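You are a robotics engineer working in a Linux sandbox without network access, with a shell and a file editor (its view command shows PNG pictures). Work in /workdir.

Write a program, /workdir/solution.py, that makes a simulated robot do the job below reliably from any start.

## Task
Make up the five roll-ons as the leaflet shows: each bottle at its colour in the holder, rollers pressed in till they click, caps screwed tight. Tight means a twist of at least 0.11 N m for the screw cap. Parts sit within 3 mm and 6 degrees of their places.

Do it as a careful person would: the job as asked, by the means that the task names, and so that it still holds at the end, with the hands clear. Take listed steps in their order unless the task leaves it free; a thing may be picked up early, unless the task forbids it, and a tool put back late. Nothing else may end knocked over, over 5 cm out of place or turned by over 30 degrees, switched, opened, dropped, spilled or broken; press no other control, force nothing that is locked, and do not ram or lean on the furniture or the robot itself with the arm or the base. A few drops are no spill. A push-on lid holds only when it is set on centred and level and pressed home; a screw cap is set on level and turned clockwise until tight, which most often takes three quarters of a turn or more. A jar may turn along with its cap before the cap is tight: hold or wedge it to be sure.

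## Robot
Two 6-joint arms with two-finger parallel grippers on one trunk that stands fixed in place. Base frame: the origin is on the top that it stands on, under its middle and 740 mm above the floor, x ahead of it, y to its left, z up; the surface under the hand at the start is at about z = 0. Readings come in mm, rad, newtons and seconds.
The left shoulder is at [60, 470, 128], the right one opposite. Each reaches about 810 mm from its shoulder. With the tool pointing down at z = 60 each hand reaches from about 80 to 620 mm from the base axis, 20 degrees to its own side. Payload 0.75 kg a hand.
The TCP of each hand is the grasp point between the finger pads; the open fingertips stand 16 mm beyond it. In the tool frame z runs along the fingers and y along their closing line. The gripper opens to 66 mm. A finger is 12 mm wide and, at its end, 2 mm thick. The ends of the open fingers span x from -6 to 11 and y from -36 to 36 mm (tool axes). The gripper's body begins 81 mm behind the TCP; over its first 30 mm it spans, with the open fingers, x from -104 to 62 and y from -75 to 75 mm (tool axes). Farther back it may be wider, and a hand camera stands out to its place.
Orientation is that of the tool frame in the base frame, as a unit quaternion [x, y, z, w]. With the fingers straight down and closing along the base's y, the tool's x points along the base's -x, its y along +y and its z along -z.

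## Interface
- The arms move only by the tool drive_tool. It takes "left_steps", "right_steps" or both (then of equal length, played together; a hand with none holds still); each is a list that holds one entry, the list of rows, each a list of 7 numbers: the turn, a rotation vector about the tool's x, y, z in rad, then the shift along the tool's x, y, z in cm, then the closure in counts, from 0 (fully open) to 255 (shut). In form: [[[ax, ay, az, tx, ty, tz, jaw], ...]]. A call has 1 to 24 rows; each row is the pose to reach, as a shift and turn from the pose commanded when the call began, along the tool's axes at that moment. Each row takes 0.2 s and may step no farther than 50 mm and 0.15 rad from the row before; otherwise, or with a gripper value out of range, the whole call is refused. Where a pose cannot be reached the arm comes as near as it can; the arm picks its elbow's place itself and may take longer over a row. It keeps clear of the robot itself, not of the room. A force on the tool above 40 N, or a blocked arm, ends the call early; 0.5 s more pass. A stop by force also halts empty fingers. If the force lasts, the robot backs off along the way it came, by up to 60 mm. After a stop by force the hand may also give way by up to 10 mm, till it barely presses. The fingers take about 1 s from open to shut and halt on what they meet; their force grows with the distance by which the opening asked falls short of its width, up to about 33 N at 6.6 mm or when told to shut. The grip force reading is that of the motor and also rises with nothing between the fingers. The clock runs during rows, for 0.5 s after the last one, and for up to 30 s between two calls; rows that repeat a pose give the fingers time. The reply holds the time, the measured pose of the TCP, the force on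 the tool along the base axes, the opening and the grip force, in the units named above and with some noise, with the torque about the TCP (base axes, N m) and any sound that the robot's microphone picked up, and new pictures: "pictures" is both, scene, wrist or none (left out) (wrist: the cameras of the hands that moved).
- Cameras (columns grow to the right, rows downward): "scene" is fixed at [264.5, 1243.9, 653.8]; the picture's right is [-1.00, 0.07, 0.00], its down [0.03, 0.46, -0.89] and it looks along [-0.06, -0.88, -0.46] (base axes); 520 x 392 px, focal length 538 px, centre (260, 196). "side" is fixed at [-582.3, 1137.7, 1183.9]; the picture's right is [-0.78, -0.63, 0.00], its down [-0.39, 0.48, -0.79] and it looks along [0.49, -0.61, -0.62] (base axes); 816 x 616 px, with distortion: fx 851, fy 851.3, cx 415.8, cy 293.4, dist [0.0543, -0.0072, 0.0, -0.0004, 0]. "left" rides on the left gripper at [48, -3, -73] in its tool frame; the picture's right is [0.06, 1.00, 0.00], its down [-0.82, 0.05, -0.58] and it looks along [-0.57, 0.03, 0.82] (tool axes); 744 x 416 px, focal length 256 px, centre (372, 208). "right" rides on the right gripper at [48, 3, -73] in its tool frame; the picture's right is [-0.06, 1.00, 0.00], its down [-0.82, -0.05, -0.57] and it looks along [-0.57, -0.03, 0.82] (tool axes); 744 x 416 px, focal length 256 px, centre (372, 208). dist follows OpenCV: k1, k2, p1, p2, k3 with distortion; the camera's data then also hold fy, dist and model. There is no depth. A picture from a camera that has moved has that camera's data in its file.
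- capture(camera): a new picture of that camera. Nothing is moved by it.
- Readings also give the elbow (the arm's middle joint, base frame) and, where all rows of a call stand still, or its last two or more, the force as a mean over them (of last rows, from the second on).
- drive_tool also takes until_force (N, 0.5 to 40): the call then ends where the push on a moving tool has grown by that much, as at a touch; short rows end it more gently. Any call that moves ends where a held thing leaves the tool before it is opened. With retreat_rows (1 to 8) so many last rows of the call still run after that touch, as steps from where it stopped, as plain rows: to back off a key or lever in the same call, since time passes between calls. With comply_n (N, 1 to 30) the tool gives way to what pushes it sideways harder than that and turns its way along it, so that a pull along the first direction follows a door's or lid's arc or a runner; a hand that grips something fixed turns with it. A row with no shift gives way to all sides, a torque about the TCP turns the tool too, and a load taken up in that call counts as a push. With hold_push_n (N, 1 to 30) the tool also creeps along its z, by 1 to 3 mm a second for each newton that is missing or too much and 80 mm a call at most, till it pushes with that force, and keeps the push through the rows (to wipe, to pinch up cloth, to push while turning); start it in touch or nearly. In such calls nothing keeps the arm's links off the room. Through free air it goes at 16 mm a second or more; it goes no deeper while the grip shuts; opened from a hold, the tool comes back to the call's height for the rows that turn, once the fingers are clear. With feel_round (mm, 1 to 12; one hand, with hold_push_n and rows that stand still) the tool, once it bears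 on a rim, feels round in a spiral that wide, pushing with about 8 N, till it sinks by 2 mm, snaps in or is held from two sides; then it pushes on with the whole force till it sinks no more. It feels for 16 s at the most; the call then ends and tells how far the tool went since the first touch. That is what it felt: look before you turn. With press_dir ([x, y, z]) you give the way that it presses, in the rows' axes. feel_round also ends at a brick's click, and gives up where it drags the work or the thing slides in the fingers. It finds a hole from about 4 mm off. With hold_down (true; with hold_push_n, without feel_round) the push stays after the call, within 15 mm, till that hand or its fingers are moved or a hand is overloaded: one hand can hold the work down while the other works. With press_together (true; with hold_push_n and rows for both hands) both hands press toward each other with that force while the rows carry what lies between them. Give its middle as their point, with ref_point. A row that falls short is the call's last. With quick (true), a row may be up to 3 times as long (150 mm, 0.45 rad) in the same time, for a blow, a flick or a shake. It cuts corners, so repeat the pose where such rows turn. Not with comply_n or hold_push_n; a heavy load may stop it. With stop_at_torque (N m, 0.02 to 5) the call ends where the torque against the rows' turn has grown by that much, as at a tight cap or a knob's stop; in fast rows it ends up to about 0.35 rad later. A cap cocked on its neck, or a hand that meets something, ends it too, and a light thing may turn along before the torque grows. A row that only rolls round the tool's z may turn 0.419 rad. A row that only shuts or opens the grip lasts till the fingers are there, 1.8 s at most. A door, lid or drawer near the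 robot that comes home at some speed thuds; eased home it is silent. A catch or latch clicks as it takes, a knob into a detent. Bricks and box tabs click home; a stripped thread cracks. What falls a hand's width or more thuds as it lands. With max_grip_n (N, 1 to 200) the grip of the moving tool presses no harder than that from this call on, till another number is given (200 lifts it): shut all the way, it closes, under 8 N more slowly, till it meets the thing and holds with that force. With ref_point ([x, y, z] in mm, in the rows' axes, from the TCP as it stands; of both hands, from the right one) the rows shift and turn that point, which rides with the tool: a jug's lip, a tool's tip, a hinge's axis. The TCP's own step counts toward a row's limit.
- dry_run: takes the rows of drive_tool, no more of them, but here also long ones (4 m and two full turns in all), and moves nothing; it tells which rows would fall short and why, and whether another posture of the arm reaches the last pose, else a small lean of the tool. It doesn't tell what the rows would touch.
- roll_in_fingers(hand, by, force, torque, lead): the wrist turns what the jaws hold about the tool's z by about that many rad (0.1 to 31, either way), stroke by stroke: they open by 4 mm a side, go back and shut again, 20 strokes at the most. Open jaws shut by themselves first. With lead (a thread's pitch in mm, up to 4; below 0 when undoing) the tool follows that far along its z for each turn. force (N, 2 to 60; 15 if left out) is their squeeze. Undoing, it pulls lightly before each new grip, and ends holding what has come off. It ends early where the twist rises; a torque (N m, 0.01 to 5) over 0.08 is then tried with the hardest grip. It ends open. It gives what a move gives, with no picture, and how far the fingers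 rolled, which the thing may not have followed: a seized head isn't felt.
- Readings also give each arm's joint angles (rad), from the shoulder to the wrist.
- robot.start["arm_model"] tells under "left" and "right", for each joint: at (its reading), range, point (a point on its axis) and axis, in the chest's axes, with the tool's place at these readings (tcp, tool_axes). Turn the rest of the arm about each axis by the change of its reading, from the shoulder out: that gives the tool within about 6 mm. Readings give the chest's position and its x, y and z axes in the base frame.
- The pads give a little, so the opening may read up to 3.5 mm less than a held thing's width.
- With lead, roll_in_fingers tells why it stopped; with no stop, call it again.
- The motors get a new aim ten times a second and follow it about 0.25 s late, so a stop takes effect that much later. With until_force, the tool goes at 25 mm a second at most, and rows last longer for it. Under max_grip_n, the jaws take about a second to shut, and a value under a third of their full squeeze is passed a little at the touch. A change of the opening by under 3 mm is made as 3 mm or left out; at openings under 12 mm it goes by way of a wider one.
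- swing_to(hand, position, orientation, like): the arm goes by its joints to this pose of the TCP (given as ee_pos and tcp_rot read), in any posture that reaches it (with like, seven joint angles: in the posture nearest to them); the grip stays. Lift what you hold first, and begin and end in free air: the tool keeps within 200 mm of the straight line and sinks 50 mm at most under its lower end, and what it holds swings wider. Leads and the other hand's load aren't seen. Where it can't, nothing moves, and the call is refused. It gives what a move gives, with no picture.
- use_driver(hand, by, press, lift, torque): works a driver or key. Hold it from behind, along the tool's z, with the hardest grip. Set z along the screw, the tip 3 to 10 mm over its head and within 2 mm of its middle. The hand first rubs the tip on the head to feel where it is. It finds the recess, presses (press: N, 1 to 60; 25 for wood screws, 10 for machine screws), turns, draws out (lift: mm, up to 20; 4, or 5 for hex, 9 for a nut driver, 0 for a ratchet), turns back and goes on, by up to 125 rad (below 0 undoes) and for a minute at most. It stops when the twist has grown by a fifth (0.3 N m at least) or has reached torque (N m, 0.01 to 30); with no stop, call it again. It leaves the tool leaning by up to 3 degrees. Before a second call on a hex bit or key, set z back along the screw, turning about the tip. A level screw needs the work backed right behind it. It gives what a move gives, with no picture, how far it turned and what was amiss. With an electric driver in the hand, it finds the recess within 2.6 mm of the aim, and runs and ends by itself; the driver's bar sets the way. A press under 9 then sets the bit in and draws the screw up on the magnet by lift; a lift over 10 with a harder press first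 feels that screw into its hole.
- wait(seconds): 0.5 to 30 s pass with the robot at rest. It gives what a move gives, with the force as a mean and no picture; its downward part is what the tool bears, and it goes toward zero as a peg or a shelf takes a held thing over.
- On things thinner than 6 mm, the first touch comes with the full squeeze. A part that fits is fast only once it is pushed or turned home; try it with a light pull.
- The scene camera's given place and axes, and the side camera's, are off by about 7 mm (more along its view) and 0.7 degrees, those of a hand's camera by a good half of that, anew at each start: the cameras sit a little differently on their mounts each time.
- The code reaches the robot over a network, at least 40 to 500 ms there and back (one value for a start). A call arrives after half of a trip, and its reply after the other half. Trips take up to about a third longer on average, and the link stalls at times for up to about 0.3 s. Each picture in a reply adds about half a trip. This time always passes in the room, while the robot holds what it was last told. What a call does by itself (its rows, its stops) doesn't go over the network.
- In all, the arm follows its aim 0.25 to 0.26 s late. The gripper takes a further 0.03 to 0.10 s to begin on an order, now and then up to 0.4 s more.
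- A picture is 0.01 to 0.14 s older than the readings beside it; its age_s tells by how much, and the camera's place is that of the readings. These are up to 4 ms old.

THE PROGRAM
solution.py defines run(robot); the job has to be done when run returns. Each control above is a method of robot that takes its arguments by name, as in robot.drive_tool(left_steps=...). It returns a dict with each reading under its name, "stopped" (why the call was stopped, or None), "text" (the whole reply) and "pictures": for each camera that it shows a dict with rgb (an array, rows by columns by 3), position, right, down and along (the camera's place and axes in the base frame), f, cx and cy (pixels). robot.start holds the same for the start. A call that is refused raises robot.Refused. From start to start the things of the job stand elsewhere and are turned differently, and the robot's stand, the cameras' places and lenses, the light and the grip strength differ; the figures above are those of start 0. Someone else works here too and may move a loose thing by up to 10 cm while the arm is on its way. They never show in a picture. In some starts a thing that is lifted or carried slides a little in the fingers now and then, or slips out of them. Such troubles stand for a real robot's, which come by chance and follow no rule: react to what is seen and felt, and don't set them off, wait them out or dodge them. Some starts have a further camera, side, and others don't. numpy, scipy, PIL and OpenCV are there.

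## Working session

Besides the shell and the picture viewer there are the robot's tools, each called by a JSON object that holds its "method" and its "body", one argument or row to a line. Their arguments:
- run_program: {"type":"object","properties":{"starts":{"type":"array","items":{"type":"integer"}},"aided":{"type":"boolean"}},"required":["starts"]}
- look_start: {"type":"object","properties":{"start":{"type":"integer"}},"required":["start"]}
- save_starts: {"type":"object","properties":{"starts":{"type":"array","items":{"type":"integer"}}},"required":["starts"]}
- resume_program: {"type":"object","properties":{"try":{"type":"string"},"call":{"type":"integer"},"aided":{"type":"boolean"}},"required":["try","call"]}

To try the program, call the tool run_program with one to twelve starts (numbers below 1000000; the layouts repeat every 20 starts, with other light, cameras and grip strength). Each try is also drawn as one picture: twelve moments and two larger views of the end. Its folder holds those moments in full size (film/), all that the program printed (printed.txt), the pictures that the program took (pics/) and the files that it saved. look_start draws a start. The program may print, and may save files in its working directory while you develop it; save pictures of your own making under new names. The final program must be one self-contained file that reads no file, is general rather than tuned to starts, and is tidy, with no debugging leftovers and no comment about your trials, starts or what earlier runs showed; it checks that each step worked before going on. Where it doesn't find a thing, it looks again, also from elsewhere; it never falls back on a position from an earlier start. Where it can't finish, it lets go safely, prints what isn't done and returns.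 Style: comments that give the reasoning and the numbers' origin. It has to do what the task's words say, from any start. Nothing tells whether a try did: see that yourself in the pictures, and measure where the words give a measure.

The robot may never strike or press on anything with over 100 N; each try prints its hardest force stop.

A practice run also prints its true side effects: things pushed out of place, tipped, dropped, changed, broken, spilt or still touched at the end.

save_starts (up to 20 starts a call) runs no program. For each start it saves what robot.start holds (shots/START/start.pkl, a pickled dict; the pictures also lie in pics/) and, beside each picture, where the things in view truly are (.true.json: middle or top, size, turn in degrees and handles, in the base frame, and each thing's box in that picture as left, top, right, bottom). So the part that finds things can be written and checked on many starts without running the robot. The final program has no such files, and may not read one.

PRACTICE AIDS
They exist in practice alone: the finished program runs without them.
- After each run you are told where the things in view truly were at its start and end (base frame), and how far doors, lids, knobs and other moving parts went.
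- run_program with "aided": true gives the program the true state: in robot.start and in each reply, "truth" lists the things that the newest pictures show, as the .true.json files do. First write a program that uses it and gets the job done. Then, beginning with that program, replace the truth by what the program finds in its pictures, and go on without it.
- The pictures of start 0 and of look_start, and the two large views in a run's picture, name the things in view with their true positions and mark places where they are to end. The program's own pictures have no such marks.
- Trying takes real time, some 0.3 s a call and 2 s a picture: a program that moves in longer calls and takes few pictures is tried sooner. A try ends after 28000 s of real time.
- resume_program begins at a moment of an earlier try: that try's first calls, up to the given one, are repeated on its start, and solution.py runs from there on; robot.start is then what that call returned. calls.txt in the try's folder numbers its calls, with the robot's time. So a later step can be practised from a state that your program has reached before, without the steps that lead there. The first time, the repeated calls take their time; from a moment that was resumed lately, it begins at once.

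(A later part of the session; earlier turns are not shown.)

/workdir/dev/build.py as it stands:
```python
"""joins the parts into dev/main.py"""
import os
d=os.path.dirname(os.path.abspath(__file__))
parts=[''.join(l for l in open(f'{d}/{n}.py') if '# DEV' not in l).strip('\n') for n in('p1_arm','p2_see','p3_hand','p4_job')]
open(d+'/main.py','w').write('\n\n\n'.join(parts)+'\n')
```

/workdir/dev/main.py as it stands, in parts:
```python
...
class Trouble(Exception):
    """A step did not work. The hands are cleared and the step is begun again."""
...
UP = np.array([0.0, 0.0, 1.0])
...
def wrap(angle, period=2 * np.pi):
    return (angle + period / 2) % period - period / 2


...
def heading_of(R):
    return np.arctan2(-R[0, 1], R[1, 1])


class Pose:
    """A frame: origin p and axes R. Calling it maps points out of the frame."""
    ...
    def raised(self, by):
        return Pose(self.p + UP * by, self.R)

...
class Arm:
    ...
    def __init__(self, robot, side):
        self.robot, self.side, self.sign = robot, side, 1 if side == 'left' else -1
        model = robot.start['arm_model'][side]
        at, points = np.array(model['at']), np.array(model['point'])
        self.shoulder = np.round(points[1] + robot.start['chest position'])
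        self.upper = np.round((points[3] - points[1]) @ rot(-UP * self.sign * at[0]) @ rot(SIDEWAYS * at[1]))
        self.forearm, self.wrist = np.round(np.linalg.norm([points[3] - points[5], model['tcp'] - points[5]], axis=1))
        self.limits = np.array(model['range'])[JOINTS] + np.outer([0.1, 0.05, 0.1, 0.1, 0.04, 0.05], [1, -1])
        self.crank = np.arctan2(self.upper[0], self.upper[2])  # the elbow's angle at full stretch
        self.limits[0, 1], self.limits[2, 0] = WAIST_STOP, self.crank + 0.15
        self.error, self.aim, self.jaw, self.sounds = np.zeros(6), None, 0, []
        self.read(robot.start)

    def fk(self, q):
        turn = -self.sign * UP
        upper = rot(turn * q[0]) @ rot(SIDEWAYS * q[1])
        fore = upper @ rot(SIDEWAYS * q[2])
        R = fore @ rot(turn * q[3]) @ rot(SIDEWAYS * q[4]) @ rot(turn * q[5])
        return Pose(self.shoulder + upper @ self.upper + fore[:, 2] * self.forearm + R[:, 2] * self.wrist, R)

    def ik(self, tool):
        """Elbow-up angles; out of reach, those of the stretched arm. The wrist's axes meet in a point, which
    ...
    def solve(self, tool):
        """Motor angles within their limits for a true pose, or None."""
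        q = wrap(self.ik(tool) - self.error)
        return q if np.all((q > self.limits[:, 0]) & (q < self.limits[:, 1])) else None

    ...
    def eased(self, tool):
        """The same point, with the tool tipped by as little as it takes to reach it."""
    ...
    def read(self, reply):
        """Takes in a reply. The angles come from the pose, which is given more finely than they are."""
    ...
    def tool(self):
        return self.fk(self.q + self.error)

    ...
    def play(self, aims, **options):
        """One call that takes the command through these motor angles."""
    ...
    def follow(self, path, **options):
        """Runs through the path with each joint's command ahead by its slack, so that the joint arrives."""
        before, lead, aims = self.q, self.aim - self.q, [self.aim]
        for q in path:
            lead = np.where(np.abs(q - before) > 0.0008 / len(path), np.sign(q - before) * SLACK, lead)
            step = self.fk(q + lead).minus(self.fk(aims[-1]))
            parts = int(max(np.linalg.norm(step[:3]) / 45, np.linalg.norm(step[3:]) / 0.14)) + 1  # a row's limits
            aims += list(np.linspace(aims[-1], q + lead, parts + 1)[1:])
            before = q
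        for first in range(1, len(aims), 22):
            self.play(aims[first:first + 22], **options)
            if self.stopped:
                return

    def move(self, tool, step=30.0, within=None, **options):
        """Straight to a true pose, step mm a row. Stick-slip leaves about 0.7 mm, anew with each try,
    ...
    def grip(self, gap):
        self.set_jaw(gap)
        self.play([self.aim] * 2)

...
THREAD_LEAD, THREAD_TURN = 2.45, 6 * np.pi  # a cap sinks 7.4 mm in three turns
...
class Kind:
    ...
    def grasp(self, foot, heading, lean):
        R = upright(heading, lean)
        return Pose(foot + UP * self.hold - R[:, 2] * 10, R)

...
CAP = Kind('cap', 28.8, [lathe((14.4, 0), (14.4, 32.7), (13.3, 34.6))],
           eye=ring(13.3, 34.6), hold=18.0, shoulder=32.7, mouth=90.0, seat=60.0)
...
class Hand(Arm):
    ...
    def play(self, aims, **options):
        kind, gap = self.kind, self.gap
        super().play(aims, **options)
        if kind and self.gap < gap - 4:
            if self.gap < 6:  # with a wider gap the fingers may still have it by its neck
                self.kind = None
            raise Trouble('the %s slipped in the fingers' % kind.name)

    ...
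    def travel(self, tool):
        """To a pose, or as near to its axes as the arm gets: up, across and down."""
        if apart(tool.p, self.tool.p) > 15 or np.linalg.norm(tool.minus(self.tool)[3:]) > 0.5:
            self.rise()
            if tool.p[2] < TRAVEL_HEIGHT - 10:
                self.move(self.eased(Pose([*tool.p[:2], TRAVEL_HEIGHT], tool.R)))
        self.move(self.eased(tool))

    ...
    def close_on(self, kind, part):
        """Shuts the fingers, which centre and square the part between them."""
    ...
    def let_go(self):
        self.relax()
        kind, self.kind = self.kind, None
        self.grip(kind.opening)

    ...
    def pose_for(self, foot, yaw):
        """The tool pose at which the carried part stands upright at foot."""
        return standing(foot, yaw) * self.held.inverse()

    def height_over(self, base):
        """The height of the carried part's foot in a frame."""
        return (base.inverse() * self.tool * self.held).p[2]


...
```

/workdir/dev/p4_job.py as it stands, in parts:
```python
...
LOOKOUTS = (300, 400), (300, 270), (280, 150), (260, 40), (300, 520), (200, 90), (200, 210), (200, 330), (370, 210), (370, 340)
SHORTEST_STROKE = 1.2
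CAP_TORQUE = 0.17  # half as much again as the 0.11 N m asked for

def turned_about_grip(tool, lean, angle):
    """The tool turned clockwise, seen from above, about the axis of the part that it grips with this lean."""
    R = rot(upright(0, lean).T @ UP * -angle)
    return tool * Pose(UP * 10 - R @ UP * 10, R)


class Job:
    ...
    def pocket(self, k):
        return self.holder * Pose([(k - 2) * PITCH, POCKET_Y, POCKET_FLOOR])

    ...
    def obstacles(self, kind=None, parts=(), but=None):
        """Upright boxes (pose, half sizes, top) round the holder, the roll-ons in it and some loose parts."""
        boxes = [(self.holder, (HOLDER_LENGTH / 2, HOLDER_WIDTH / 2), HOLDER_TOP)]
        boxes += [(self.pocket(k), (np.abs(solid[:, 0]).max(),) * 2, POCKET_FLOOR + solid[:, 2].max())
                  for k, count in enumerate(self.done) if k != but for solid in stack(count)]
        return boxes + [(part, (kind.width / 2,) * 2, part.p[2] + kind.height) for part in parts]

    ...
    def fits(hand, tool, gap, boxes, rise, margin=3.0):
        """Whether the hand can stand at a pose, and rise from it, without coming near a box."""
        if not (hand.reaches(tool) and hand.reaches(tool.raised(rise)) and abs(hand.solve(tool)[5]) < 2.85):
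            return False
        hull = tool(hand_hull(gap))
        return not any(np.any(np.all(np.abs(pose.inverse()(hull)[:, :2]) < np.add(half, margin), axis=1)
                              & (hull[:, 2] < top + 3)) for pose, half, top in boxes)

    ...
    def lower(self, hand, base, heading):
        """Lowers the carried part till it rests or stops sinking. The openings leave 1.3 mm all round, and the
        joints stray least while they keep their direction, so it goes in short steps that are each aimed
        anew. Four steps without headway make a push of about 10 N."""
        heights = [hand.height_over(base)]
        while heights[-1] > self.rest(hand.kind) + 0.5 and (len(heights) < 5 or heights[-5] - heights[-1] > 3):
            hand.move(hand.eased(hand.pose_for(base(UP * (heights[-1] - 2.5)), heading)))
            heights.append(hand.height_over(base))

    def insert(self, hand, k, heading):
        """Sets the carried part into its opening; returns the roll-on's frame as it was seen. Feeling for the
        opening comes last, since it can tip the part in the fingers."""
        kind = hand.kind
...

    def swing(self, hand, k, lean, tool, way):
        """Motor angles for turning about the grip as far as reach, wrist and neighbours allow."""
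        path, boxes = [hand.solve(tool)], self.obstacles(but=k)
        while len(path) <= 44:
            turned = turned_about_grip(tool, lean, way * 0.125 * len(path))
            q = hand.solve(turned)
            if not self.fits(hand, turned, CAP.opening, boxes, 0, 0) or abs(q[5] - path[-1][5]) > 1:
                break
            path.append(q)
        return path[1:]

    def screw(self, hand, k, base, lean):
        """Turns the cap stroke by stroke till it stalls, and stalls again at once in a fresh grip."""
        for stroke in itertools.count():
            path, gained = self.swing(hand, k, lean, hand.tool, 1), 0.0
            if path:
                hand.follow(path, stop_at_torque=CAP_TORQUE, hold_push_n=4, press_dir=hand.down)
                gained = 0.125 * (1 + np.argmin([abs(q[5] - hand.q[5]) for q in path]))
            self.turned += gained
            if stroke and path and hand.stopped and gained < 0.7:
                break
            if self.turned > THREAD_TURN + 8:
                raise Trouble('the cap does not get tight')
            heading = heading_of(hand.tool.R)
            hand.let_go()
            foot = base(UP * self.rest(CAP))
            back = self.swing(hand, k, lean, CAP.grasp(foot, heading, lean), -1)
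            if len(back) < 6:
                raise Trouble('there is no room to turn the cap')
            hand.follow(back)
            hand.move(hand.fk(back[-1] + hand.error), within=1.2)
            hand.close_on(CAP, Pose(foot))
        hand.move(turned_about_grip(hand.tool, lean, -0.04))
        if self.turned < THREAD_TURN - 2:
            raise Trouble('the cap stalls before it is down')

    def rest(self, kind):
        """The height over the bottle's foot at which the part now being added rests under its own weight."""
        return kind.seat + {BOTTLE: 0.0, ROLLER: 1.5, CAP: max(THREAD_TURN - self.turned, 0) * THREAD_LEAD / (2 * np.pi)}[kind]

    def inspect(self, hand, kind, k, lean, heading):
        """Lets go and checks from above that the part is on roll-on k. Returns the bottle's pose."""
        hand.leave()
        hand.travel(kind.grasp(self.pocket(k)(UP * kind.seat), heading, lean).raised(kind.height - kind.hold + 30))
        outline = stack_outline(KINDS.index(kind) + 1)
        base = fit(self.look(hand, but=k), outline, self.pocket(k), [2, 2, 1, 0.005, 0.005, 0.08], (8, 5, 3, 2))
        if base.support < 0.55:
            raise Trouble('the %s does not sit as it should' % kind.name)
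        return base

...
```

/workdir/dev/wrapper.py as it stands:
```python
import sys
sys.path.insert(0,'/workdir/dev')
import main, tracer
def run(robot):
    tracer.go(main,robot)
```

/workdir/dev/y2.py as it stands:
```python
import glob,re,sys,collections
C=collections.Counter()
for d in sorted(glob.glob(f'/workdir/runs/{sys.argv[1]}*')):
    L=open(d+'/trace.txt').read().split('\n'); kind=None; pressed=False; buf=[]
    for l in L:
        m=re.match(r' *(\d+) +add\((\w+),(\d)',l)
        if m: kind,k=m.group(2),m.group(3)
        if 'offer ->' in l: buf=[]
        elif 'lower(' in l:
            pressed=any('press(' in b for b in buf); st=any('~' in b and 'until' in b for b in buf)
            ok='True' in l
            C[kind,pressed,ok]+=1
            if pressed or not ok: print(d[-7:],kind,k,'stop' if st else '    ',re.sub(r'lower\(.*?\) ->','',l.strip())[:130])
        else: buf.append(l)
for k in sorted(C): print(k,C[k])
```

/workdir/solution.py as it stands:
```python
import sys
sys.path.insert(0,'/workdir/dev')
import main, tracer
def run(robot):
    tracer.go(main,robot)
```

```bash
cd /workdir/dev && cp main.py main_031.py && python - <<'EOF'
import re
def sub(fn,a,b):
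    s=open(fn).read(); assert s.count(a)==1,(fn,a,s.count(a)); open(fn,'w').write(s.replace(a,b))
sub('p1_arm.py','self.crank + 0.15','self.crank + 0.25')
sub('p1_arm.py','''        for first in range(1, len(aims), 22):
            self.play(aims[first:first + 22], **options)
            if self.stopped:
                return
''','''        for call in np.array_split(aims[1:], len(aims) // 24 + 1) if path else ():
            self.play(call, **options)
            if self.stopped:
                return
''')
sub('p4_job.py','''        heights = [hand.height_over(base)]
        while heights[-1] > self.rest(hand.kind) + 0.5 and (len(heights) < 5 or heights[-5] - heights[-1] > 3):
            hand.move(hand.eased(hand.pose_for(base(UP * (heights[-1] - 2.5)), heading)))
            heights.append(hand.height_over(base))
''','''        heights = [hand.height_over(base)]
        while heights[-1] > self.rest(hand.kind) + 0.5:
            idle = sum(height < heights[-1] + 3 for height in heights[:-1])
            if idle >= (4 if hand.force[2] > 5 else 8):
                return
            hand.move(hand.eased(hand.pose_for(base(UP * (heights[-1] - 2.5)), heading)))
            heights.append(hand.height_over(base))
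''')
sub('p4_job.py','''anew. Four steps without headway make a push of about 10 N."""''','''anew. Four steps without headway make a push of about 10 N; if none is felt, a joint is only sticking."""''')
s=open('p4_job.py').read()
a=s.index('    def swing('); b=s.index('    def rest(')
s=s[:a]+'''    def swing(self, hand, k, lean, tool, way):
        """Motor angles for turning about the grip, from this pose on as far as reach, wrist and neighbours allow."""
        path, boxes = [wrap(hand.ik(tool) - hand.error)], self.obstacles(but=k)
        while len(path) <= 44:
            turned = turned_about_grip(tool, lean, way * TURN_STEP * len(path))
            q = hand.solve(turned)
            if not self.fits(hand, turned, CAP.opening, boxes, 0, 0) or abs(q[5] - path[-1][5]) > 1:
                break
            path.append(q)
        return path

    def screw(self, hand, k, base, lean):
        """Turns the cap stroke by stroke till it stalls at once in a fresh grip. No stroke goes far past where
        the thread should end, since fingers that turn on round a tight cap roll off it."""
        while self.turned < THREAD_TURN + 8:
            rows = 6 + int(max(THREAD_TURN - self.turned, 0) / TURN_STEP)
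            path = self.swing(hand, k, lean, hand.tool, 1)[:rows + 1]
            try:
                hand.follow(path[1:], stop_at_torque=CAP_TORQUE, hold_push_n=4, press_dir=hand.down)
            finally:
                gained = TURN_STEP * np.argmin([abs(q[5] - hand.q[5]) for q in path])
                self.turned += gained
            if hand.stopped and gained < 0.7:
                hand.move(turned_about_grip(hand.tool, lean, -0.04))  # takes the twist off the wrist
                if self.turned < THREAD_TURN - 2:
                    raise Trouble('the cap stalls before it is down')
                return
            heading = heading_of(hand.tool.R)
            hand.let_go()
            foot = base(UP * self.rest(CAP))
            back = self.swing(hand, k, lean, CAP.grasp(foot, heading, lean), -1)
            if len(back) < 4 and gained < 0.3:
                raise Trouble('there is no room to turn the cap')
            hand.follow(back[1:])
            hand.move(hand.fk(back[-1] + hand.error), within=1.2)
            hand.close_on(CAP, Pose(foot))
        raise Trouble('the cap does not get tight')

'''+s[b:]
open('p4_job.py','w').write(s)
sub('p4_job.py','''SHORTEST_STROKE = 1.2
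''','''SHORTEST_STROKE, TURN_STEP = 1.2, 0.125
''')
sub('p4_job.py','''        hand.travel(kind.grasp(self.pocket(k)(UP * kind.seat), heading, lean).raised(kind.height - kind.hold + 30))
''','''        hand.move(hand.eased(kind.grasp(self.pocket(k)(UP * kind.seat), heading, lean).raised(kind.height - kind.hold + 30)))
''')
EOF
python build.py; python -c "
import numpy as np
for n in (1,2,22,23,24,44,45,46,47,48,70,71): print(n,[len(x) for x in np.array_split(np.zeros((n,6)),(n+1)//24+1)])"; ls /workdir/runs/031_start58; python y2.py 031 | tail -30
```

```text
1 [1]
2 [2]
22 [22]
23 [12, 11]
24 [12, 12]
44 [22, 22]
45 [23, 22]
46 [23, 23]
47 [16, 16, 15]
48 [16, 16, 16]
70 [24, 23, 23]
71 [18, 18, 18, 17]
calls.txt
film
film.png
log.pkl
pics
printed.txt
solution.py
trace.txt
start53 cap 2      700   False foot [-0.9 -0.2 99.2] <265.3 43.5 134.4 y-55> F[ -4.5 -10.5  -2.4] gap28.0
start53 cap 2      711   False foot [  0.8   1.  102.2] <265.7 46.0 138.0 y-55> F[2.7 4.9 1.6] gap28.0
start59 roller 3      428   False foot [ 1.2 -0.8 73.5] <264.7 51.9 110.8 y-174> F[ -3.5 -11.1  -2.7] gap17.5
start59 cap 3      836   False foot [-1.2  0.6 85.1] <265.9 53.0 122.8 y-175> F[-2.  -6.9 -2.4] gap28.0
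start64 roller 3      398   False foot [ 0.2 -0.2 77. ] <239.1 56.5 115.9 y105> F[-3.1 -8.6 -0.8] gap17.5
start64 roller 4      446   False foot [-0.2 -1.3 78.8] <183.4 41.4 115.8 y105> F[-2.7 -5.3 -2.1] gap17.5
start71 roller 1      265   False foot [-0.5  0.5 79.4] <290.6 28.6 115.8 y-128> F[ -3.3 -10.8  -2.7] gap17.4
start71 roller 2      312   False foot [ 0.2  0.6 80.2] <244.6 62.8 117.3 y52> F[ -4.4 -10.6  -2.9] gap17.4
('bottle', False, True) 60
('cap', False, False) 3
('cap', False, True) 56
('roller', False, False) 5
('roller', False, True) 60
```

```bash
cd /workdir/dev && cp wrapper.py ../solution.py && python -c "import main"
```

```text
(no output)
```

{"method": "run_program", "body": {
  "starts": [100,106,107,110,114,115,116,117,118,102,111,119]
}}

```text
start 100: the program ran to its end; ended at 2027 s after 1133 calls; force stops 0; side effects: none; picture: runs/032_start100/film.png
truly, at the start (base frame, mm): capping holder middle [218.0, 138.0, 16.0], turned -29.0 degrees; red scent bottle middle [330.0, 418.0, 40.0], turned -74.0 degrees; yellow scent bottle middle [312.0, 480.0, 40.0], turned -74.0 degrees; green scent bottle middle [278.0, 370.0, 40.0], turned -74.0 degrees; blue scent bottle middle [348.0, 357.0, 40.0], turned -74.0 degrees; purple scent bottle middle [260.0, 431.0, 40.0], turned -74.0 degrees; ball roller middle [256.0, -82.0, 24.0], turned -96.0 degrees; screw cap middle [318.0, -89.0, 21.0], turned -96.0 degrees; ball roller middle [251.0, -130.0, 24.0], turned -96.0 degrees; screw cap middle [313.0, -136.0, 21.0], turned -96.0 degrees; ball roller middle [246.0, -178.0, 24.0], turned -96.0 degrees; screw cap middle [308.0, -184.0, 21.0], turned -96.0 degrees; ball roller middle [242.0, -226.0, 24.0],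 turned -96.0 degrees; screw cap middle [303.0, -232.0, 21.0], turned -96.0 degrees; ball roller middle [237.0, -273.0, 24.0], turned -96.0 degrees; screw cap middle [298.0, -280.0, 21.0], turned -96.0 degrees
truly, at the end (base frame, mm): capping holder middle [218.0, 138.0, 16.0], turned -29.0 degrees; red scent bottle middle [119.0, 200.0, 44.0], turned -28.0 degrees; yellow scent bottle middle [169.0, 171.0, 44.0], turned -121.0 degrees; green scent bottle middle [221.0, 144.0, 44.0], turned -116.0 degrees; blue scent bottle middle [271.0, 116.0, 44.0], turned -117.0 degrees; purple scent bottle middle [322.0, 88.0, 44.0], turned -116.0 degrees; ball roller middle [322.0, 88.0, 84.0], turned -124.0 degrees; screw cap middle [169.0, 171.0, 85.0], turned 90.0 degrees; ball roller middle [271.0, 116.0, 84.0], turned -123.0 degrees; screw cap middle [119.0, 200.0, 85.0], turned 40.0 degrees; ball roller middle [169.0, 171.0, 84.0], turned -126.0 degrees; screw cap middle [271.0, 116.0, 85.0], turned -122.0 degrees; ball roller middle [221.0, 144.0, 84.0], turned -124.0 degrees; screw cap middle [322.0, 88.0, 85.0], turned -137.0 degrees; ball roller middle [119.0, 200.0, 84.0], turned 42.0 degrees; screw cap middle [221.0, 144.0, 85.0], turned -122.0 degrees
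yellow cap: the cap is no longer there
All five roll-ons are made up.

start 106: the program ran to its end; ended at 1450 s after 958 calls; force stops 0; side effects: none; picture: runs/032_start106/film.png
truly, at the start (base frame, mm): capping holder middle [270.0, 27.0, 16.0], turned -97.0 degrees; red scent bottle middle [379.0, 340.0, 40.0], turned -94.0 degrees; yellow scent bottle middle [383.0, 404.0, 40.0], turned -94.0 degrees; green scent bottle middle [313.0, 313.0, 40.0], turned -94.0 degrees; blue scent bottle middle [374.0, 277.0, 40.0], turned -94.0 degrees; purple scent bottle middle [317.0, 377.0, 40.0], turned -94.0 degrees; ball roller middle [303.0, -209.0, 24.0], turned -97.0 degrees; screw cap middle [365.0, -216.0, 21.0], turned -97.0 degrees; ball roller middle [298.0, -257.0, 24.0], turned -97.0 degrees; screw cap middle [359.0, -264.0, 21.0], turned -97.0 degrees; ball roller middle [292.0, -304.0, 24.0], turned -97.0 degrees; screw cap middle [353.0, -312.0, 21.0], turned -97.0 degrees; ball roller middle [286.0, -352.0, 24.0], turned -97.0 degrees; screw cap middle [348.0, -359.0, 21.0], turned -97.0 degrees; ball roller middle [281.0, -400.0, 24.0], turned -97.0 degrees; screw cap middle [342.0, -407.0, 21.0], turned -97.0 degrees
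truly, at the end (base frame, mm): capping holder middle [270.0, 27.0, 16.0], turned -97.0 degrees; red scent bottle middle [290.0, 142.0, 44.0], turned 173.0 degrees; yellow scent bottle middle [283.0, 84.0, 44.0], turned 175.0 degrees; green scent bottle middle [276.0, 26.0, 44.0], turned 174.0 degrees; blue scent bottle middle [269.0, -31.0, 44.0], turned 176.0 degrees; purple scent bottle middle [261.0, -89.0, 44.0], turned 174.0 degrees; ball roller middle [261.0, -89.0, 84.0], turned 169.0 degrees; screw cap middle [283.0, 84.0, 85.0], turned 169.0 degrees; ball roller middle [290.0, 142.0, 84.0], turned 166.0 degrees; screw cap middle [290.0, 142.0, 85.0], turned 165.0 degrees; ball roller middle [276.0, 26.0, 84.0], turned 167.0 degrees; screw cap middle [276.0, 26.0, 85.0], turned 167.0 degrees; ball roller middle [283.0, 84.0, 84.0], turned 168.0 degrees; screw cap middle [261.0, -89.0, 85.0], turned 168.0 degrees; ball roller middle [269.0, -31.0, 84.0], turned 170.0 degrees; screw cap middle [269.0, -31.0, 85.0], turned 169.0 degrees
red roller: the roller can not be gripped where it stands
All five roll-ons are made up.

start 107: the program ran to its end; ended at 1529 s after 962 calls; force stops 0; side effects: none; picture: runs/032_start107/film.png
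truly, at the start (base frame, mm): capping holder middle [237.0, 106.0, 16.0], turned -86.0 degrees; red scent bottle middle [316.0, 433.0, 40.0], turned -69.0 degrees; yellow scent bottle middle [293.0, 492.0, 40.0], turned -69.0 degrees; green scent bottle middle [268.0, 380.0, 40.0], turned -69.0 degrees; blue scent bottle middle [340.0, 373.0, 40.0], turned -69.0 degrees; purple scent bottle middle [245.0, 439.0, 40.0], turned -69.0 degrees; ball roller middle [296.0, -107.0, 24.0], turned -95.0 degrees; screw cap middle [358.0, -113.0, 21.0], turned -95.0 degrees; ball roller middle [292.0, -155.0, 24.0], turned -95.0 degrees; screw cap middle [354.0, -160.0, 21.0], turned -95.0 degrees; ball roller middle [288.0, -203.0, 24.0], turned -95.0 degrees; screw cap middle [350.0, -208.0, 21.0], turned -95.0 degrees; ball roller middle [284.0, -251.0, 24.0], turned -95.0 degrees; screw cap middle [346.0, -256.0, 21.0], turned -95.0 degrees; ball roller middle [280.0, -299.0, 24.0], turned -95.0 degrees; screw cap middle [342.0, -304.0, 21.0], turned -95.0 degrees
truly, at the end (base frame, mm): capping holder middle [237.0, 106.0, 16.0], turned -86.0 degrees; red scent bottle middle [235.0, 222.0, 44.0], turned -175.0 degrees; yellow scent bottle middle [239.0, 165.0, 44.0], turned -174.0 degrees; green scent bottle middle [243.0, 107.0, 44.0], turned -174.0 degrees; blue scent bottle middle [246.0, 48.0, 44.0], turned -174.0 degrees; purple scent bottle middle [251.0, -10.0, 44.0], turned -176.0 degrees; ball roller middle [251.0, -10.0, 84.0], turned 178.0 degrees; screw cap middle [235.0, 222.0, 85.0], turned 179.0 degrees; ball roller middle [246.0, 48.0, 84.0], turned 178.0 degrees; screw cap middle [251.0, -10.0, 85.0], turned 179.0 degrees; ball roller middle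 [243.0, 107.0, 84.0], turned 179.0 degrees; screw cap middle [243.0, 107.0, 85.0], turned -178.0 degrees; ball roller middle [239.0, 165.0, 84.0], turned 178.0 degrees; screw cap middle [239.0, 165.0, 85.0], turned 178.0 degrees; ball roller middle [235.0, 222.0, 84.0], turned 175.0 degrees; screw cap middle [246.0, 48.0, 85.0], turned 166.0 degrees
green roller: the roller is no longer there
All five roll-ons are made up.

start 110: the program ran to its end; ended at 1843 s after 994 calls; force stops 0; side effects: none; picture: runs/032_start110/film.png
truly, at the start (base frame, mm): capping holder middle [268.0, 121.0, 16.0], turned -124.0 degrees; red scent bottle middle [317.0, 436.0, 40.0], turned -88.0 degrees; yellow scent bottle middle [316.0, 500.0, 40.0], turned -88.0 degrees; green scent bottle middle [254.0, 402.0, 40.0], turned -88.0 degrees; blue scent bottle middle [319.0, 372.0, 40.0], turned -88.0 degrees; purple scent bottle middle [253.0, 466.0, 40.0], turned -88.0 degrees; ball roller middle [291.0, -122.0, 24.0], turned -90.0 degrees; screw cap middle [353.0, -122.0, 21.0], turned -90.0 degrees; ball roller middle [291.0, -170.0, 24.0], turned -90.0 degrees; screw cap middle [353.0, -170.0, 21.0], turned -90.0 degrees; ball roller middle [291.0, -218.0, 24.0], turned -90.0 degrees; screw cap middle [353.0, -218.0, 21.0], turned -90.0 degrees; ball roller middle [290.0, -266.0, 24.0], turned -90.0 degrees; screw cap middle [352.0, -266.0, 21.0], turned -90.0 degrees; ball roller middle [290.0, -314.0, 24.0], turned -90.0 degrees; screw cap middle [352.0, -314.0, 21.0], turned -90.0 degrees
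truly, at the end (base frame, mm): capping holder middle [269.0, 121.0, 16.0], turned -124.0 degrees; red scent bottle middle [339.0, 213.0, 44.0], turned 149.0 degrees; yellow scent bottle middle [306.0, 166.0, 44.0], turned 145.0 degrees; green scent bottle middle [273.0, 118.0, 44.0], turned 147.0 degrees; blue scent bottle middle [241.0, 70.0, 44.0], turned 147.0 degrees; purple scent bottle middle [208.0, 21.0, 44.0], turned 146.0 degrees; ball roller middle [208.0, 21.0, 84.0], turned 145.0 degrees; screw cap middle [208.0, 21.0, 85.0], turned -38.0 degrees; ball roller middle [273.0, 118.0, 84.0], turned 146.0 degrees; screw cap middle [241.0, 70.0, 85.0], turned 145.0 degrees; ball roller middle [241.0, 70.0, 84.0], turned 146.0 degrees; screw cap middle [306.0, 166.0, 85.0], turned 143.0 degrees; ball roller middle [306.0, 166.0, 84.0], turned 142.0 degrees; screw cap middle [339.0, 213.0, 85.0], turned 147.0 degrees; ball roller middle [339.0, 213.0, 84.0], turned 137.0 degrees; screw cap middle [273.0, 118.0, 85.0], turned 149.0 degrees
yellow roller: the roller did not click
All five roll-ons are made up.

start 114: the program ran to its end; ended at 1820 s after 1050 calls; force stops 0; side effects: none; picture: runs/032_start114/film.png
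truly, at the start (base frame, mm): capping holder middle [260.0, 91.0, 16.0], turned 32.0 degrees; red scent bottle middle [378.0, 361.0, 40.0], turned -63.0 degrees; yellow scent bottle middle [350.0, 418.0, 40.0], turned -63.0 degrees; green scent bottle middle [335.0, 303.0, 40.0], turned -63.0 degrees; blue scent bottle middle [407.0, 303.0, 40.0], turned -63.0 degrees; purple scent bottle middle [307.0, 361.0, 40.0], turned -63.0 degrees; ball roller middle [324.0, -122.0, 24.0], turned -96.0 degrees; screw cap middle [385.0, -128.0, 21.0], turned -96.0 degrees; ball roller middle [319.0, -170.0, 24.0], turned -96.0 degrees; screw cap middle [381.0, -176.0, 21.0], turned -96.0 degrees; ball roller middle [314.0, -217.0, 24.0], turned -96.0 degrees; screw cap middle [376.0, -224.0, 21.0], turned -96.0 degrees; ball roller middle [309.0, -265.0, 24.0], turned -96.0 degrees; screw cap middle [371.0, -271.0, 21.0], turned -96.0 degrees; ball roller middle [304.0, -313.0, 24.0], turned -96.0 degrees; screw cap middle [366.0, -319.0, 21.0], turned -96.0 degrees
truly, at the end (base frame, mm): capping holder middle [260.0, 91.0, 16.0], turned 32.0 degrees; red scent bottle middle [159.0, 35.0, 44.0], turned 33.0 degrees; yellow scent bottle middle [207.0, 66.0, 44.0], turned 124.0 degrees; green scent bottle middle [257.0, 97.0, 44.0], turned 123.0 degrees; blue scent bottle middle [306.0, 128.0, 44.0], turned 123.0 degrees; purple scent bottle middle [354.0, 159.0, 44.0], turned 121.0 degrees; ball roller middle [354.0, 159.0, 84.0], turned -68.0 degrees; screw cap middle [306.0, 128.0, 85.0], turned -63.0 degrees; ball roller middle [257.0, 97.0, 84.0], turned -65.0 degrees; screw cap middle [257.0, 97.0, 85.0], turned -70.0 degrees; ball roller middle [306.0, 128.0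, 84.0], turned 114.0 degrees; screw cap middle [207.0, 66.0, 85.0], turned -72.0 degrees; ball roller middle [207.0, 66.0, 84.0], turned -64.0 degrees; screw cap middle [159.0, 35.0, 85.0], turned -143.0 degrees; ball roller middle [159.0, 35.0, 84.0], turned 172.0 degrees; screw cap middle [354.0, 159.0, 85.0], turned -67.0 degrees
yellow bottle: the bottle slipped in the fingers
All five roll-ons are made up.

start 115: the program ran to its end; ended at 1376 s after 742 calls; force stops 0; side effects: none; picture: runs/032_start115/film.png
truly, at the start (base frame, mm): capping holder middle [206.0, 90.0, 16.0], turned 140.0 degrees; red scent bottle middle [314.0, 402.0, 40.0], turned -91.0 degrees; yellow scent bottle middle [315.0, 466.0, 40.0], turned -91.0 degrees; green scent bottle middle [250.0, 371.0, 40.0], turned -91.0 degrees; blue scent bottle middle [313.0, 338.0, 40.0], turned -91.0 degrees; purple scent bottle middle [251.0, 435.0, 40.0], turned -91.0 degrees; ball roller middle [236.0, -107.0, 24.0], turned -90.0 degrees; screw cap middle [298.0, -107.0, 21.0], turned -90.0 degrees; ball roller middle [236.0, -155.0, 24.0], turned -90.0 degrees; screw cap middle [298.0, -155.0, 21.0], turned -90.0 degrees; ball roller middle [236.0, -203.0, 24.0], turned -90.0 degrees; screw cap middle [298.0, -203.0, 21.0], turned -90.0 degrees; ball roller middle [235.0, -251.0, 24.0], turned -90.0 degrees; screw cap middle [297.0, -251.0, 21.0], turned -90.0 degrees; ball roller middle [235.0, -299.0, 24.0], turned -90.0 degrees; screw cap middle [297.0, -299.0, 21.0], turned -90.0 degrees
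truly, at the end (base frame, mm): capping holder middle [206.0, 90.0, 16.0], turned 140.0 degrees; red scent bottle middle [291.0, 11.0, 44.0], turned 50.0 degrees; yellow scent bottle middle [247.0, 48.0, 44.0], turned 52.0 degrees; green scent bottle middle [202.0, 87.0, 44.0], turned 50.0 degrees; blue scent bottle middle [157.0, 124.0, 44.0], turned 49.0 degrees; purple scent bottle middle [113.0, 161.0, 44.0], turned 52.0 degrees; ball roller middle [113.0, 161.0, 84.0], turned -138.0 degrees; screw cap middle [247.0, 48.0, 85.0], turned 51.0 degrees; ball roller middle [157.0, 124.0, 84.0], turned -130.0 degrees; screw cap middle [225.0, -49.0, 17.0], turned -76.0 degrees; ball roller middle [247.0, 48.0, 84.0], turned 52.0 degrees; screw cap middle [291.0, 11.0, 85.0], turned -127.0 degrees; ball roller middle [202.0, 87.0, 84.0], turned -130.0 degrees; screw cap middle [294.0, -260.0, 21.0], turned -90.0 degrees; ball roller middle [291.0, 11.0, 84.0], turned -128.0 degrees; screw cap middle [294.0, -308.0, 21.0], turned -90.0 degrees
green cap: the cap can not be gripped where it stands
green cap: there is no bare place for the cap
green cap: there is no bare place for the cap
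green cap: there is no bare place for the cap
green cap: there is no bare place for the cap
green cap: there is no bare place for the cap
Not done: green cap, blue cap, purple cap.

start 116: the program ran to its end; ended at 1730 s after 1099 calls; force stops 0; side effects: none; picture: runs/032_start116/film.png
truly, at the start (base frame, mm): capping holder middle [266.0, 106.0, 16.0], turned 166.0 degrees; red scent bottle middle [345.0, 441.0, 40.0], turned -58.0 degrees; yellow scent bottle middle [311.0, 495.0, 40.0], turned -58.0 degrees; green scent bottle middle [308.0, 380.0, 40.0], turned -58.0 degrees; blue scent bottle middle [379.0, 387.0, 40.0], turned -58.0 degrees; purple scent bottle middle [274.0, 434.0, 40.0], turned -58.0 degrees; ball roller middle [316.0, -96.0, 24.0], turned -98.0 degrees; screw cap middle [377.0, -104.0, 21.0], turned -98.0 degrees; ball roller middle [310.0, -144.0, 24.0], turned -98.0 degrees; screw cap middle [371.0, -152.0, 21.0], turned -98.0 degrees; ball roller middle [303.0, -191.0, 24.0], turned -98.0 degrees; screw cap middle [365.0, -200.0, 21.0], turned -98.0 degrees; ball roller middle [297.0, -239.0, 24.0], turned -98.0 degrees; screw cap middle [358.0, -247.0, 21.0], turned -98.0 degrees; ball roller middle [291.0, -287.0, 24.0], turned -98.0 degrees; screw cap middle [352.0, -295.0, 21.0], turned -98.0 degrees
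truly, at the end (base frame, mm): capping holder middle [266.0, 106.0, 16.0], turned 166.0 degrees; red scent bottle middle [377.0, 73.0, 44.0], turned 75.0 degrees; yellow scent bottle middle [321.0, 87.0, 44.0], turned 74.0 degrees; green scent bottle middle [265.0, 100.0, 44.0], turned 74.0 degrees; blue scent bottle middle [208.0, 115.0, 44.0], turned 74.0 degrees; purple scent bottle middle [152.0, 128.0, 44.0], turned -15.0 degrees; ball roller middle [152.0, 128.0, 84.0], turned 35.0 degrees; screw cap middle [208.0, 115.0, 85.0], turned 65.0 degrees; ball roller middle [208.0, 115.0, 84.0], turned 64.0 degrees; screw cap middle [377.0, 73.0, 85.0], turned 67.0 degrees; ball roller middle [321.0, 87.0, 84.0], turned 66.0 degrees; screw cap middle [321.0, 87.0, 85.0], turned 67.0 degrees; ball roller middle [265.0, 100.0, 84.0], turned 67.0 degrees; screw cap middle [265.0, 100.0, 85.0], turned 68.0 degrees; ball roller middle [377.0, 73.0, 84.0], turned 68.0 degrees; screw cap middle [152.0, 128.0, 85.0], turned 53.0 degrees
All five roll-ons are made up.

start 117: the program ran to its end; ended at 1510 s after 965 calls; force stops 0; side effects: none; picture: runs/032_start117/film.png
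truly, at the start (base frame, mm): capping holder middle [243.0, 112.0, 16.0], turned -76.0 degrees; red scent bottle middle [314.0, 448.0, 40.0], turned -76.0 degrees; yellow scent bottle middle [299.0, 511.0, 40.0], turned -76.0 degrees; green scent bottle middle [260.0, 402.0, 40.0], turned -76.0 degrees; blue scent bottle middle [329.0, 386.0, 40.0], turned -76.0 degrees; purple scent bottle middle [245.0, 464.0, 40.0], turned -76.0 degrees; ball roller middle [284.0, -112.0, 24.0], turned -97.0 degrees; screw cap middle [346.0, -120.0, 21.0], turned -97.0 degrees; ball roller middle [278.0, -160.0, 24.0], turned -97.0 degrees; screw cap middle [340.0, -167.0, 21.0], turned -97.0 degrees; ball roller middle [272.0, -207.0, 24.0], turned -97.0 degrees; screw cap middle [334.0, -215.0, 21.0], turned -97.0 degrees; ball roller middle [266.0, -255.0, 24.0], turned -97.0 degrees; screw cap middle [328.0, -263.0, 21.0], turned -97.0 degrees; ball roller middle [260.0, -303.0, 24.0], turned -97.0 degrees; screw cap middle [322.0, -310.0, 21.0], turned -97.0 degrees
truly, at the end (base frame, mm): capping holder middle [244.0, 112.0, 16.0], turned -76.0 degrees; red scent bottle middle [221.0, 227.0, 44.0], turned -164.0 degrees; yellow scent bottle middle [235.0, 170.0, 44.0], turned -164.0 degrees; green scent bottle middle [249.0, 114.0, 44.0], turned -165.0 degrees; blue scent bottle middle [264.0, 58.0, 44.0], turned -164.0 degrees; purple scent bottle middle [277.0, 1.0, 44.0], turned -167.0 degrees; ball roller middle [277.0, 1.0, 84.0], turned -174.0 degrees; screw cap middle [235.0, 170.0, 85.0], turned -30.0 degrees; ball roller middle [264.0, 58.0, 84.0], turned 7.0 degrees; screw cap middle [249.0, 114.0, 85.0], turned -31.0 degrees; ball roller middle [249.0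, 114.0, 84.0], turned 8.0 degrees; screw cap middle [264.0, 58.0, 85.0], turned -21.0 degrees; ball roller middle [235.0, 170.0, 84.0], turned 8.0 degrees; screw cap middle [277.0, 1.0, 85.0], turned -174.0 degrees; ball roller middle [221.0, 227.0, 84.0], turned 8.0 degrees; screw cap middle [221.0, 227.0, 85.0], turned -21.0 degrees
All five roll-ons are made up.

start 118: the program ran to its end; ended at 1732 s after 1062 calls; force stops 0; side effects: none; picture: runs/032_start118/film.png
truly, at the start (base frame, mm): capping holder middle [226.0, 118.0, 16.0], turned 121.0 degrees; red scent bottle middle [343.0, 404.0, 40.0], turned -94.0 degrees; yellow scent bottle middle [347.0, 468.0, 40.0], turned -94.0 degrees; green scent bottle middle [277.0, 376.0, 40.0], turned -94.0 degrees; blue scent bottle middle [338.0, 340.0, 40.0], turned -94.0 degrees; purple scent bottle middle [281.0, 440.0, 40.0], turned -94.0 degrees; ball roller middle [291.0, -104.0, 24.0], turned -103.0 degrees; screw cap middle [352.0, -117.0, 21.0], turned -103.0 degrees; ball roller middle [281.0, -151.0, 24.0], turned -103.0 degrees; screw cap middle [341.0, -164.0, 21.0], turned -103.0 degrees; ball roller middle [270.0, -197.0, 24.0], turned -103.0 degrees; screw cap middle [331.0, -211.0, 21.0], turned -103.0 degrees; ball roller middle [260.0, -244.0, 24.0], turned -103.0 degrees; screw cap middle [320.0, -258.0, 21.0], turned -103.0 degrees; ball roller middle [249.0, -291.0, 24.0], turned -103.0 degrees; screw cap middle [310.0, -305.0, 21.0], turned -103.0 degrees
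truly, at the end (base frame, mm): capping holder middle [226.0, 118.0, 16.0], turned 121.0 degrees; red scent bottle middle [281.0, 15.0, 44.0], turned 33.0 degrees; yellow scent bottle middle [251.0, 66.0, 44.0], turned 30.0 degrees; green scent bottle middle [221.0, 115.0, 44.0], turned 31.0 degrees; blue scent bottle middle [191.0, 165.0, 44.0], turned 33.0 degrees; purple scent bottle middle [161.0, 215.0, 44.0], turned 32.0 degrees; ball roller middle [161.0, 215.0, 84.0], turned -40.0 degrees; screw cap middle [251.0, 66.0, 85.0], turned 16.0 degrees; ball roller middle [191.0, 165.0, 84.0], turned 21.0 degrees; screw cap middle [221.0, 115.0, 85.0], turned 16.0 degrees; ball roller middle [221.0, 115.0, 84.0], turned 18.0 degrees; screw cap middle [161.0, 215.0, 85.0], turned 20.0 degrees; ball roller middle [251.0, 66.0, 84.0], turned 18.0 degrees; screw cap middle [191.0, 165.0, 85.0], turned 20.0 degrees; ball roller middle [281.0, 15.0, 84.0], turned 20.0 degrees; screw cap middle [281.0, 15.0, 85.0], turned 17.0 degrees
purple roller: the roller can not be gripped where it stands
All five roll-ons are made up.

start 102: the program ran to its end; ended at 1034 s after 492 calls; force stops 0; side effects: none; picture: runs/032_start102/film.png
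truly, at the start (base frame, mm): capping holder middle [286.0, 110.0, 16.0], turned 94.0 degrees; red scent bottle middle [402.0, 409.0, 40.0], turned -102.0 degrees; yellow scent bottle middle [415.0, 471.0, 40.0], turned -102.0 degrees; green scent bottle middle [332.0, 391.0, 40.0], turned -102.0 degrees; blue scent bottle middle [388.0, 346.0, 40.0], turned -102.0 degrees; purple scent bottle middle [346.0, 454.0, 40.0], turned -102.0 degrees; ball roller middle [293.0, -112.0, 24.0], turned -97.0 degrees; screw cap middle [354.0, -119.0, 21.0], turned -97.0 degrees; ball roller middle [287.0, -160.0, 24.0], turned -97.0 degrees; screw cap middle [349.0, -167.0, 21.0], turned -97.0 degrees; ball roller middle [282.0, -207.0, 24.0], turned -97.0 degrees; screw cap middle [343.0, -214.0, 21.0], turned -97.0 degrees; ball roller middle [276.0, -255.0, 24.0], turned -97.0 degrees; screw cap middle [338.0, -262.0, 21.0], turned -97.0 degrees; ball roller middle [271.0, -303.0, 24.0], turned -97.0 degrees; screw cap middle [332.0, -310.0, 21.0], turned -97.0 degrees
truly, at the end (base frame, mm): capping holder middle [230.0, 91.0, 16.0], turned 101.0 degrees; red scent bottle middle [133.0, 6.0, 16.0], turned 102.0 degrees; yellow scent bottle middle [415.0, 471.0, 40.0], turned -102.0 degrees; green scent bottle middle [332.0, 391.0, 40.0], turned -102.0 degrees; blue scent bottle middle [388.0, 346.0, 40.0], turned -102.0 degrees; purple scent bottle middle [346.0, 454.0, 40.0], turned -102.0 degrees; ball roller middle [293.0, -112.0, 24.0], turned -97.0 degrees; screw cap middle [354.0, -119.0, 21.0], turned -97.0 degrees; ball roller middle [287.0, -160.0, 24.0], turned -97.0 degrees; screw cap middle [349.0, -167.0, 21.0], turned -97.0 degrees; ball roller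 middle [282.0, -207.0, 24.0], turned -97.0 degrees; screw cap middle [343.0, -214.0, 21.0], turned -97.0 degrees; ball roller middle [276.0, -255.0, 24.0], turned -97.0 degrees; screw cap middle [338.0, -262.0, 21.0], turned -97.0 degrees; ball roller middle [271.0, -303.0, 24.0], turned -97.0 degrees; screw cap middle [332.0, -310.0, 21.0], turned -97.0 degrees
red bottle: the red place is not where it was
red bottle: the bottle is no longer there
red bottle: the bottle is no longer there
red bottle: the bottle is not between the fingers
red bottle: the bottle is no longer there
red bottle: the bottle can not be gripped where it stands
Not done: red bottle, yellow bottle, green bottle, blue bottle, purple bottle, red roller, yellow roller, green roller, blue roller, purple roller, red cap, yellow cap, green cap, blue cap, purple cap.

start 111: the program ran to its end; ended at 1419 s after 905 calls; force stops 0; side effects: none; picture: runs/032_start111/film.png
truly, at the start (base frame, mm): capping holder middle [255.0, 68.0, 16.0], turned 142.0 degrees; red scent bottle middle [345.0, 389.0, 40.0], turned -77.0 degrees; yellow scent bottle middle [330.0, 451.0, 40.0], turned -77.0 degrees; green scent bottle middle [290.0, 343.0, 40.0], turned -77.0 degrees; blue scent bottle middle [360.0, 326.0, 40.0], turned -77.0 degrees; purple scent bottle middle [275.0, 405.0, 40.0], turned -77.0 degrees; ball roller middle [330.0, -173.0, 24.0], turned -85.0 degrees; screw cap middle [392.0, -168.0, 21.0], turned -85.0 degrees; ball roller middle [335.0, -221.0, 24.0], turned -85.0 degrees; screw cap middle [396.0, -215.0, 21.0], turned -85.0 degrees; ball roller middle [339.0, -269.0, 24.0], turned -85.0 degrees; screw cap middle [401.0, -263.0, 21.0], turned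 -85.0 degrees; ball roller middle [344.0, -317.0, 24.0], turned -85.0 degrees; screw cap middle [405.0, -311.0, 21.0], turned -85.0 degrees; ball roller middle [348.0, -365.0, 24.0], turned -85.0 degrees; screw cap middle [410.0, -359.0, 21.0], turned -85.0 degrees
truly, at the end (base frame, mm): capping holder middle [255.0, 68.0, 16.0], turned 142.0 degrees; red scent bottle middle [343.0, -8.0, 44.0], turned 55.0 degrees; yellow scent bottle middle [297.0, 28.0, 44.0], turned 55.0 degrees; green scent bottle middle [251.0, 62.0, 44.0], turned 52.0 degrees; blue scent bottle middle [205.0, 98.0, 44.0], turned 51.0 degrees; purple scent bottle middle [159.0, 134.0, 44.0], turned 55.0 degrees; ball roller middle [297.0, 28.0, 84.0], turned -118.0 degrees; screw cap middle [297.0, 28.0, 85.0], turned -122.0 degrees; ball roller middle [159.0, 134.0, 84.0], turned 61.0 degrees; screw cap middle [205.0, 98.0, 85.0], turned -122.0 degrees; ball roller middle [343.0, -8.0, 84.0], turned -118.0 degrees; screw cap middle [343.0, -8.0, 85.0], turned -120.0 degrees; ball roller middle [205.0, 98.0, 84.0], turned -123.0 degrees; screw cap middle [159.0, 134.0, 85.0], turned 58.0 degrees; ball roller middle [251.0, 62.0, 84.0], turned 61.0 degrees; screw cap middle [251.0, 62.0, 85.0], turned 60.0 degrees
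All five roll-ons are made up.

start 119: the program ran to its end; ended at 1723 s after 1008 calls; force stops 0; side effects: none; picture: runs/032_start119/film.png
truly, at the start (base frame, mm): capping holder middle [248.0, 110.0, 16.0], turned -85.0 degrees; red scent bottle middle [325.0, 432.0, 40.0], turned -64.0 degrees; yellow scent bottle middle [298.0, 490.0, 40.0], turned -64.0 degrees; green scent bottle middle [281.0, 376.0, 40.0], turned -64.0 degrees; blue scent bottle middle [353.0, 374.0, 40.0], turned -64.0 degrees; purple scent bottle middle [254.0, 433.0, 40.0], turned -64.0 degrees; ball roller middle [263.0, -119.0, 24.0], turned -93.0 degrees; screw cap middle [325.0, -122.0, 21.0], turned -93.0 degrees; ball roller middle [261.0, -167.0, 24.0], turned -93.0 degrees; screw cap middle [323.0, -170.0, 21.0], turned -93.0 degrees; ball roller middle [258.0, -215.0, 24.0], turned -93.0 degrees; screw cap middle [320.0, -218.0, 21.0], turned -93.0 degrees; ball roller middle [255.0, -263.0, 24.0], turned -93.0 degrees; screw cap middle [317.0, -266.0, 21.0], turned -93.0 degrees; ball roller middle [253.0, -311.0, 24.0], turned -93.0 degrees; screw cap middle [315.0, -314.0, 21.0], turned -93.0 degrees
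truly, at the end (base frame, mm): capping holder middle [248.0, 110.0, 16.0], turned -85.0 degrees; red scent bottle middle [244.0, 227.0, 44.0], turned -174.0 degrees; yellow scent bottle middle [248.0, 169.0, 44.0], turned -175.0 degrees; green scent bottle middle [254.0, 110.0, 44.0], turned -176.0 degrees; blue scent bottle middle [259.0, 52.0, 44.0], turned -176.0 degrees; purple scent bottle middle [263.0, -6.0, 44.0], turned -173.0 degrees; ball roller middle [263.0, -6.0, 84.0], turned -177.0 degrees; screw cap middle [248.0, 169.0, 85.0], turned 174.0 degrees; ball roller middle [259.0, 52.0, 84.0], turned 177.0 degrees; screw cap middle [244.0, 227.0, 85.0], turned -176.0 degrees; ball roller middle [254.0, 111.0, 84.0], turned 175.0 degrees; screw cap middle [263.0, -6.0, 85.0], turned -176.0 degrees; ball roller middle [244.0, 227.0, 84.0], turned -177.0 degrees; screw cap middle [254.0, 111.0, 85.0], turned -179.0 degrees; ball roller middle [248.0, 169.0, 84.0], turned -179.0 degrees; screw cap middle [259.0, 52.0, 85.0], turned -177.0 degrees
green roller: the roller did not click
All five roll-ons are made up.
```

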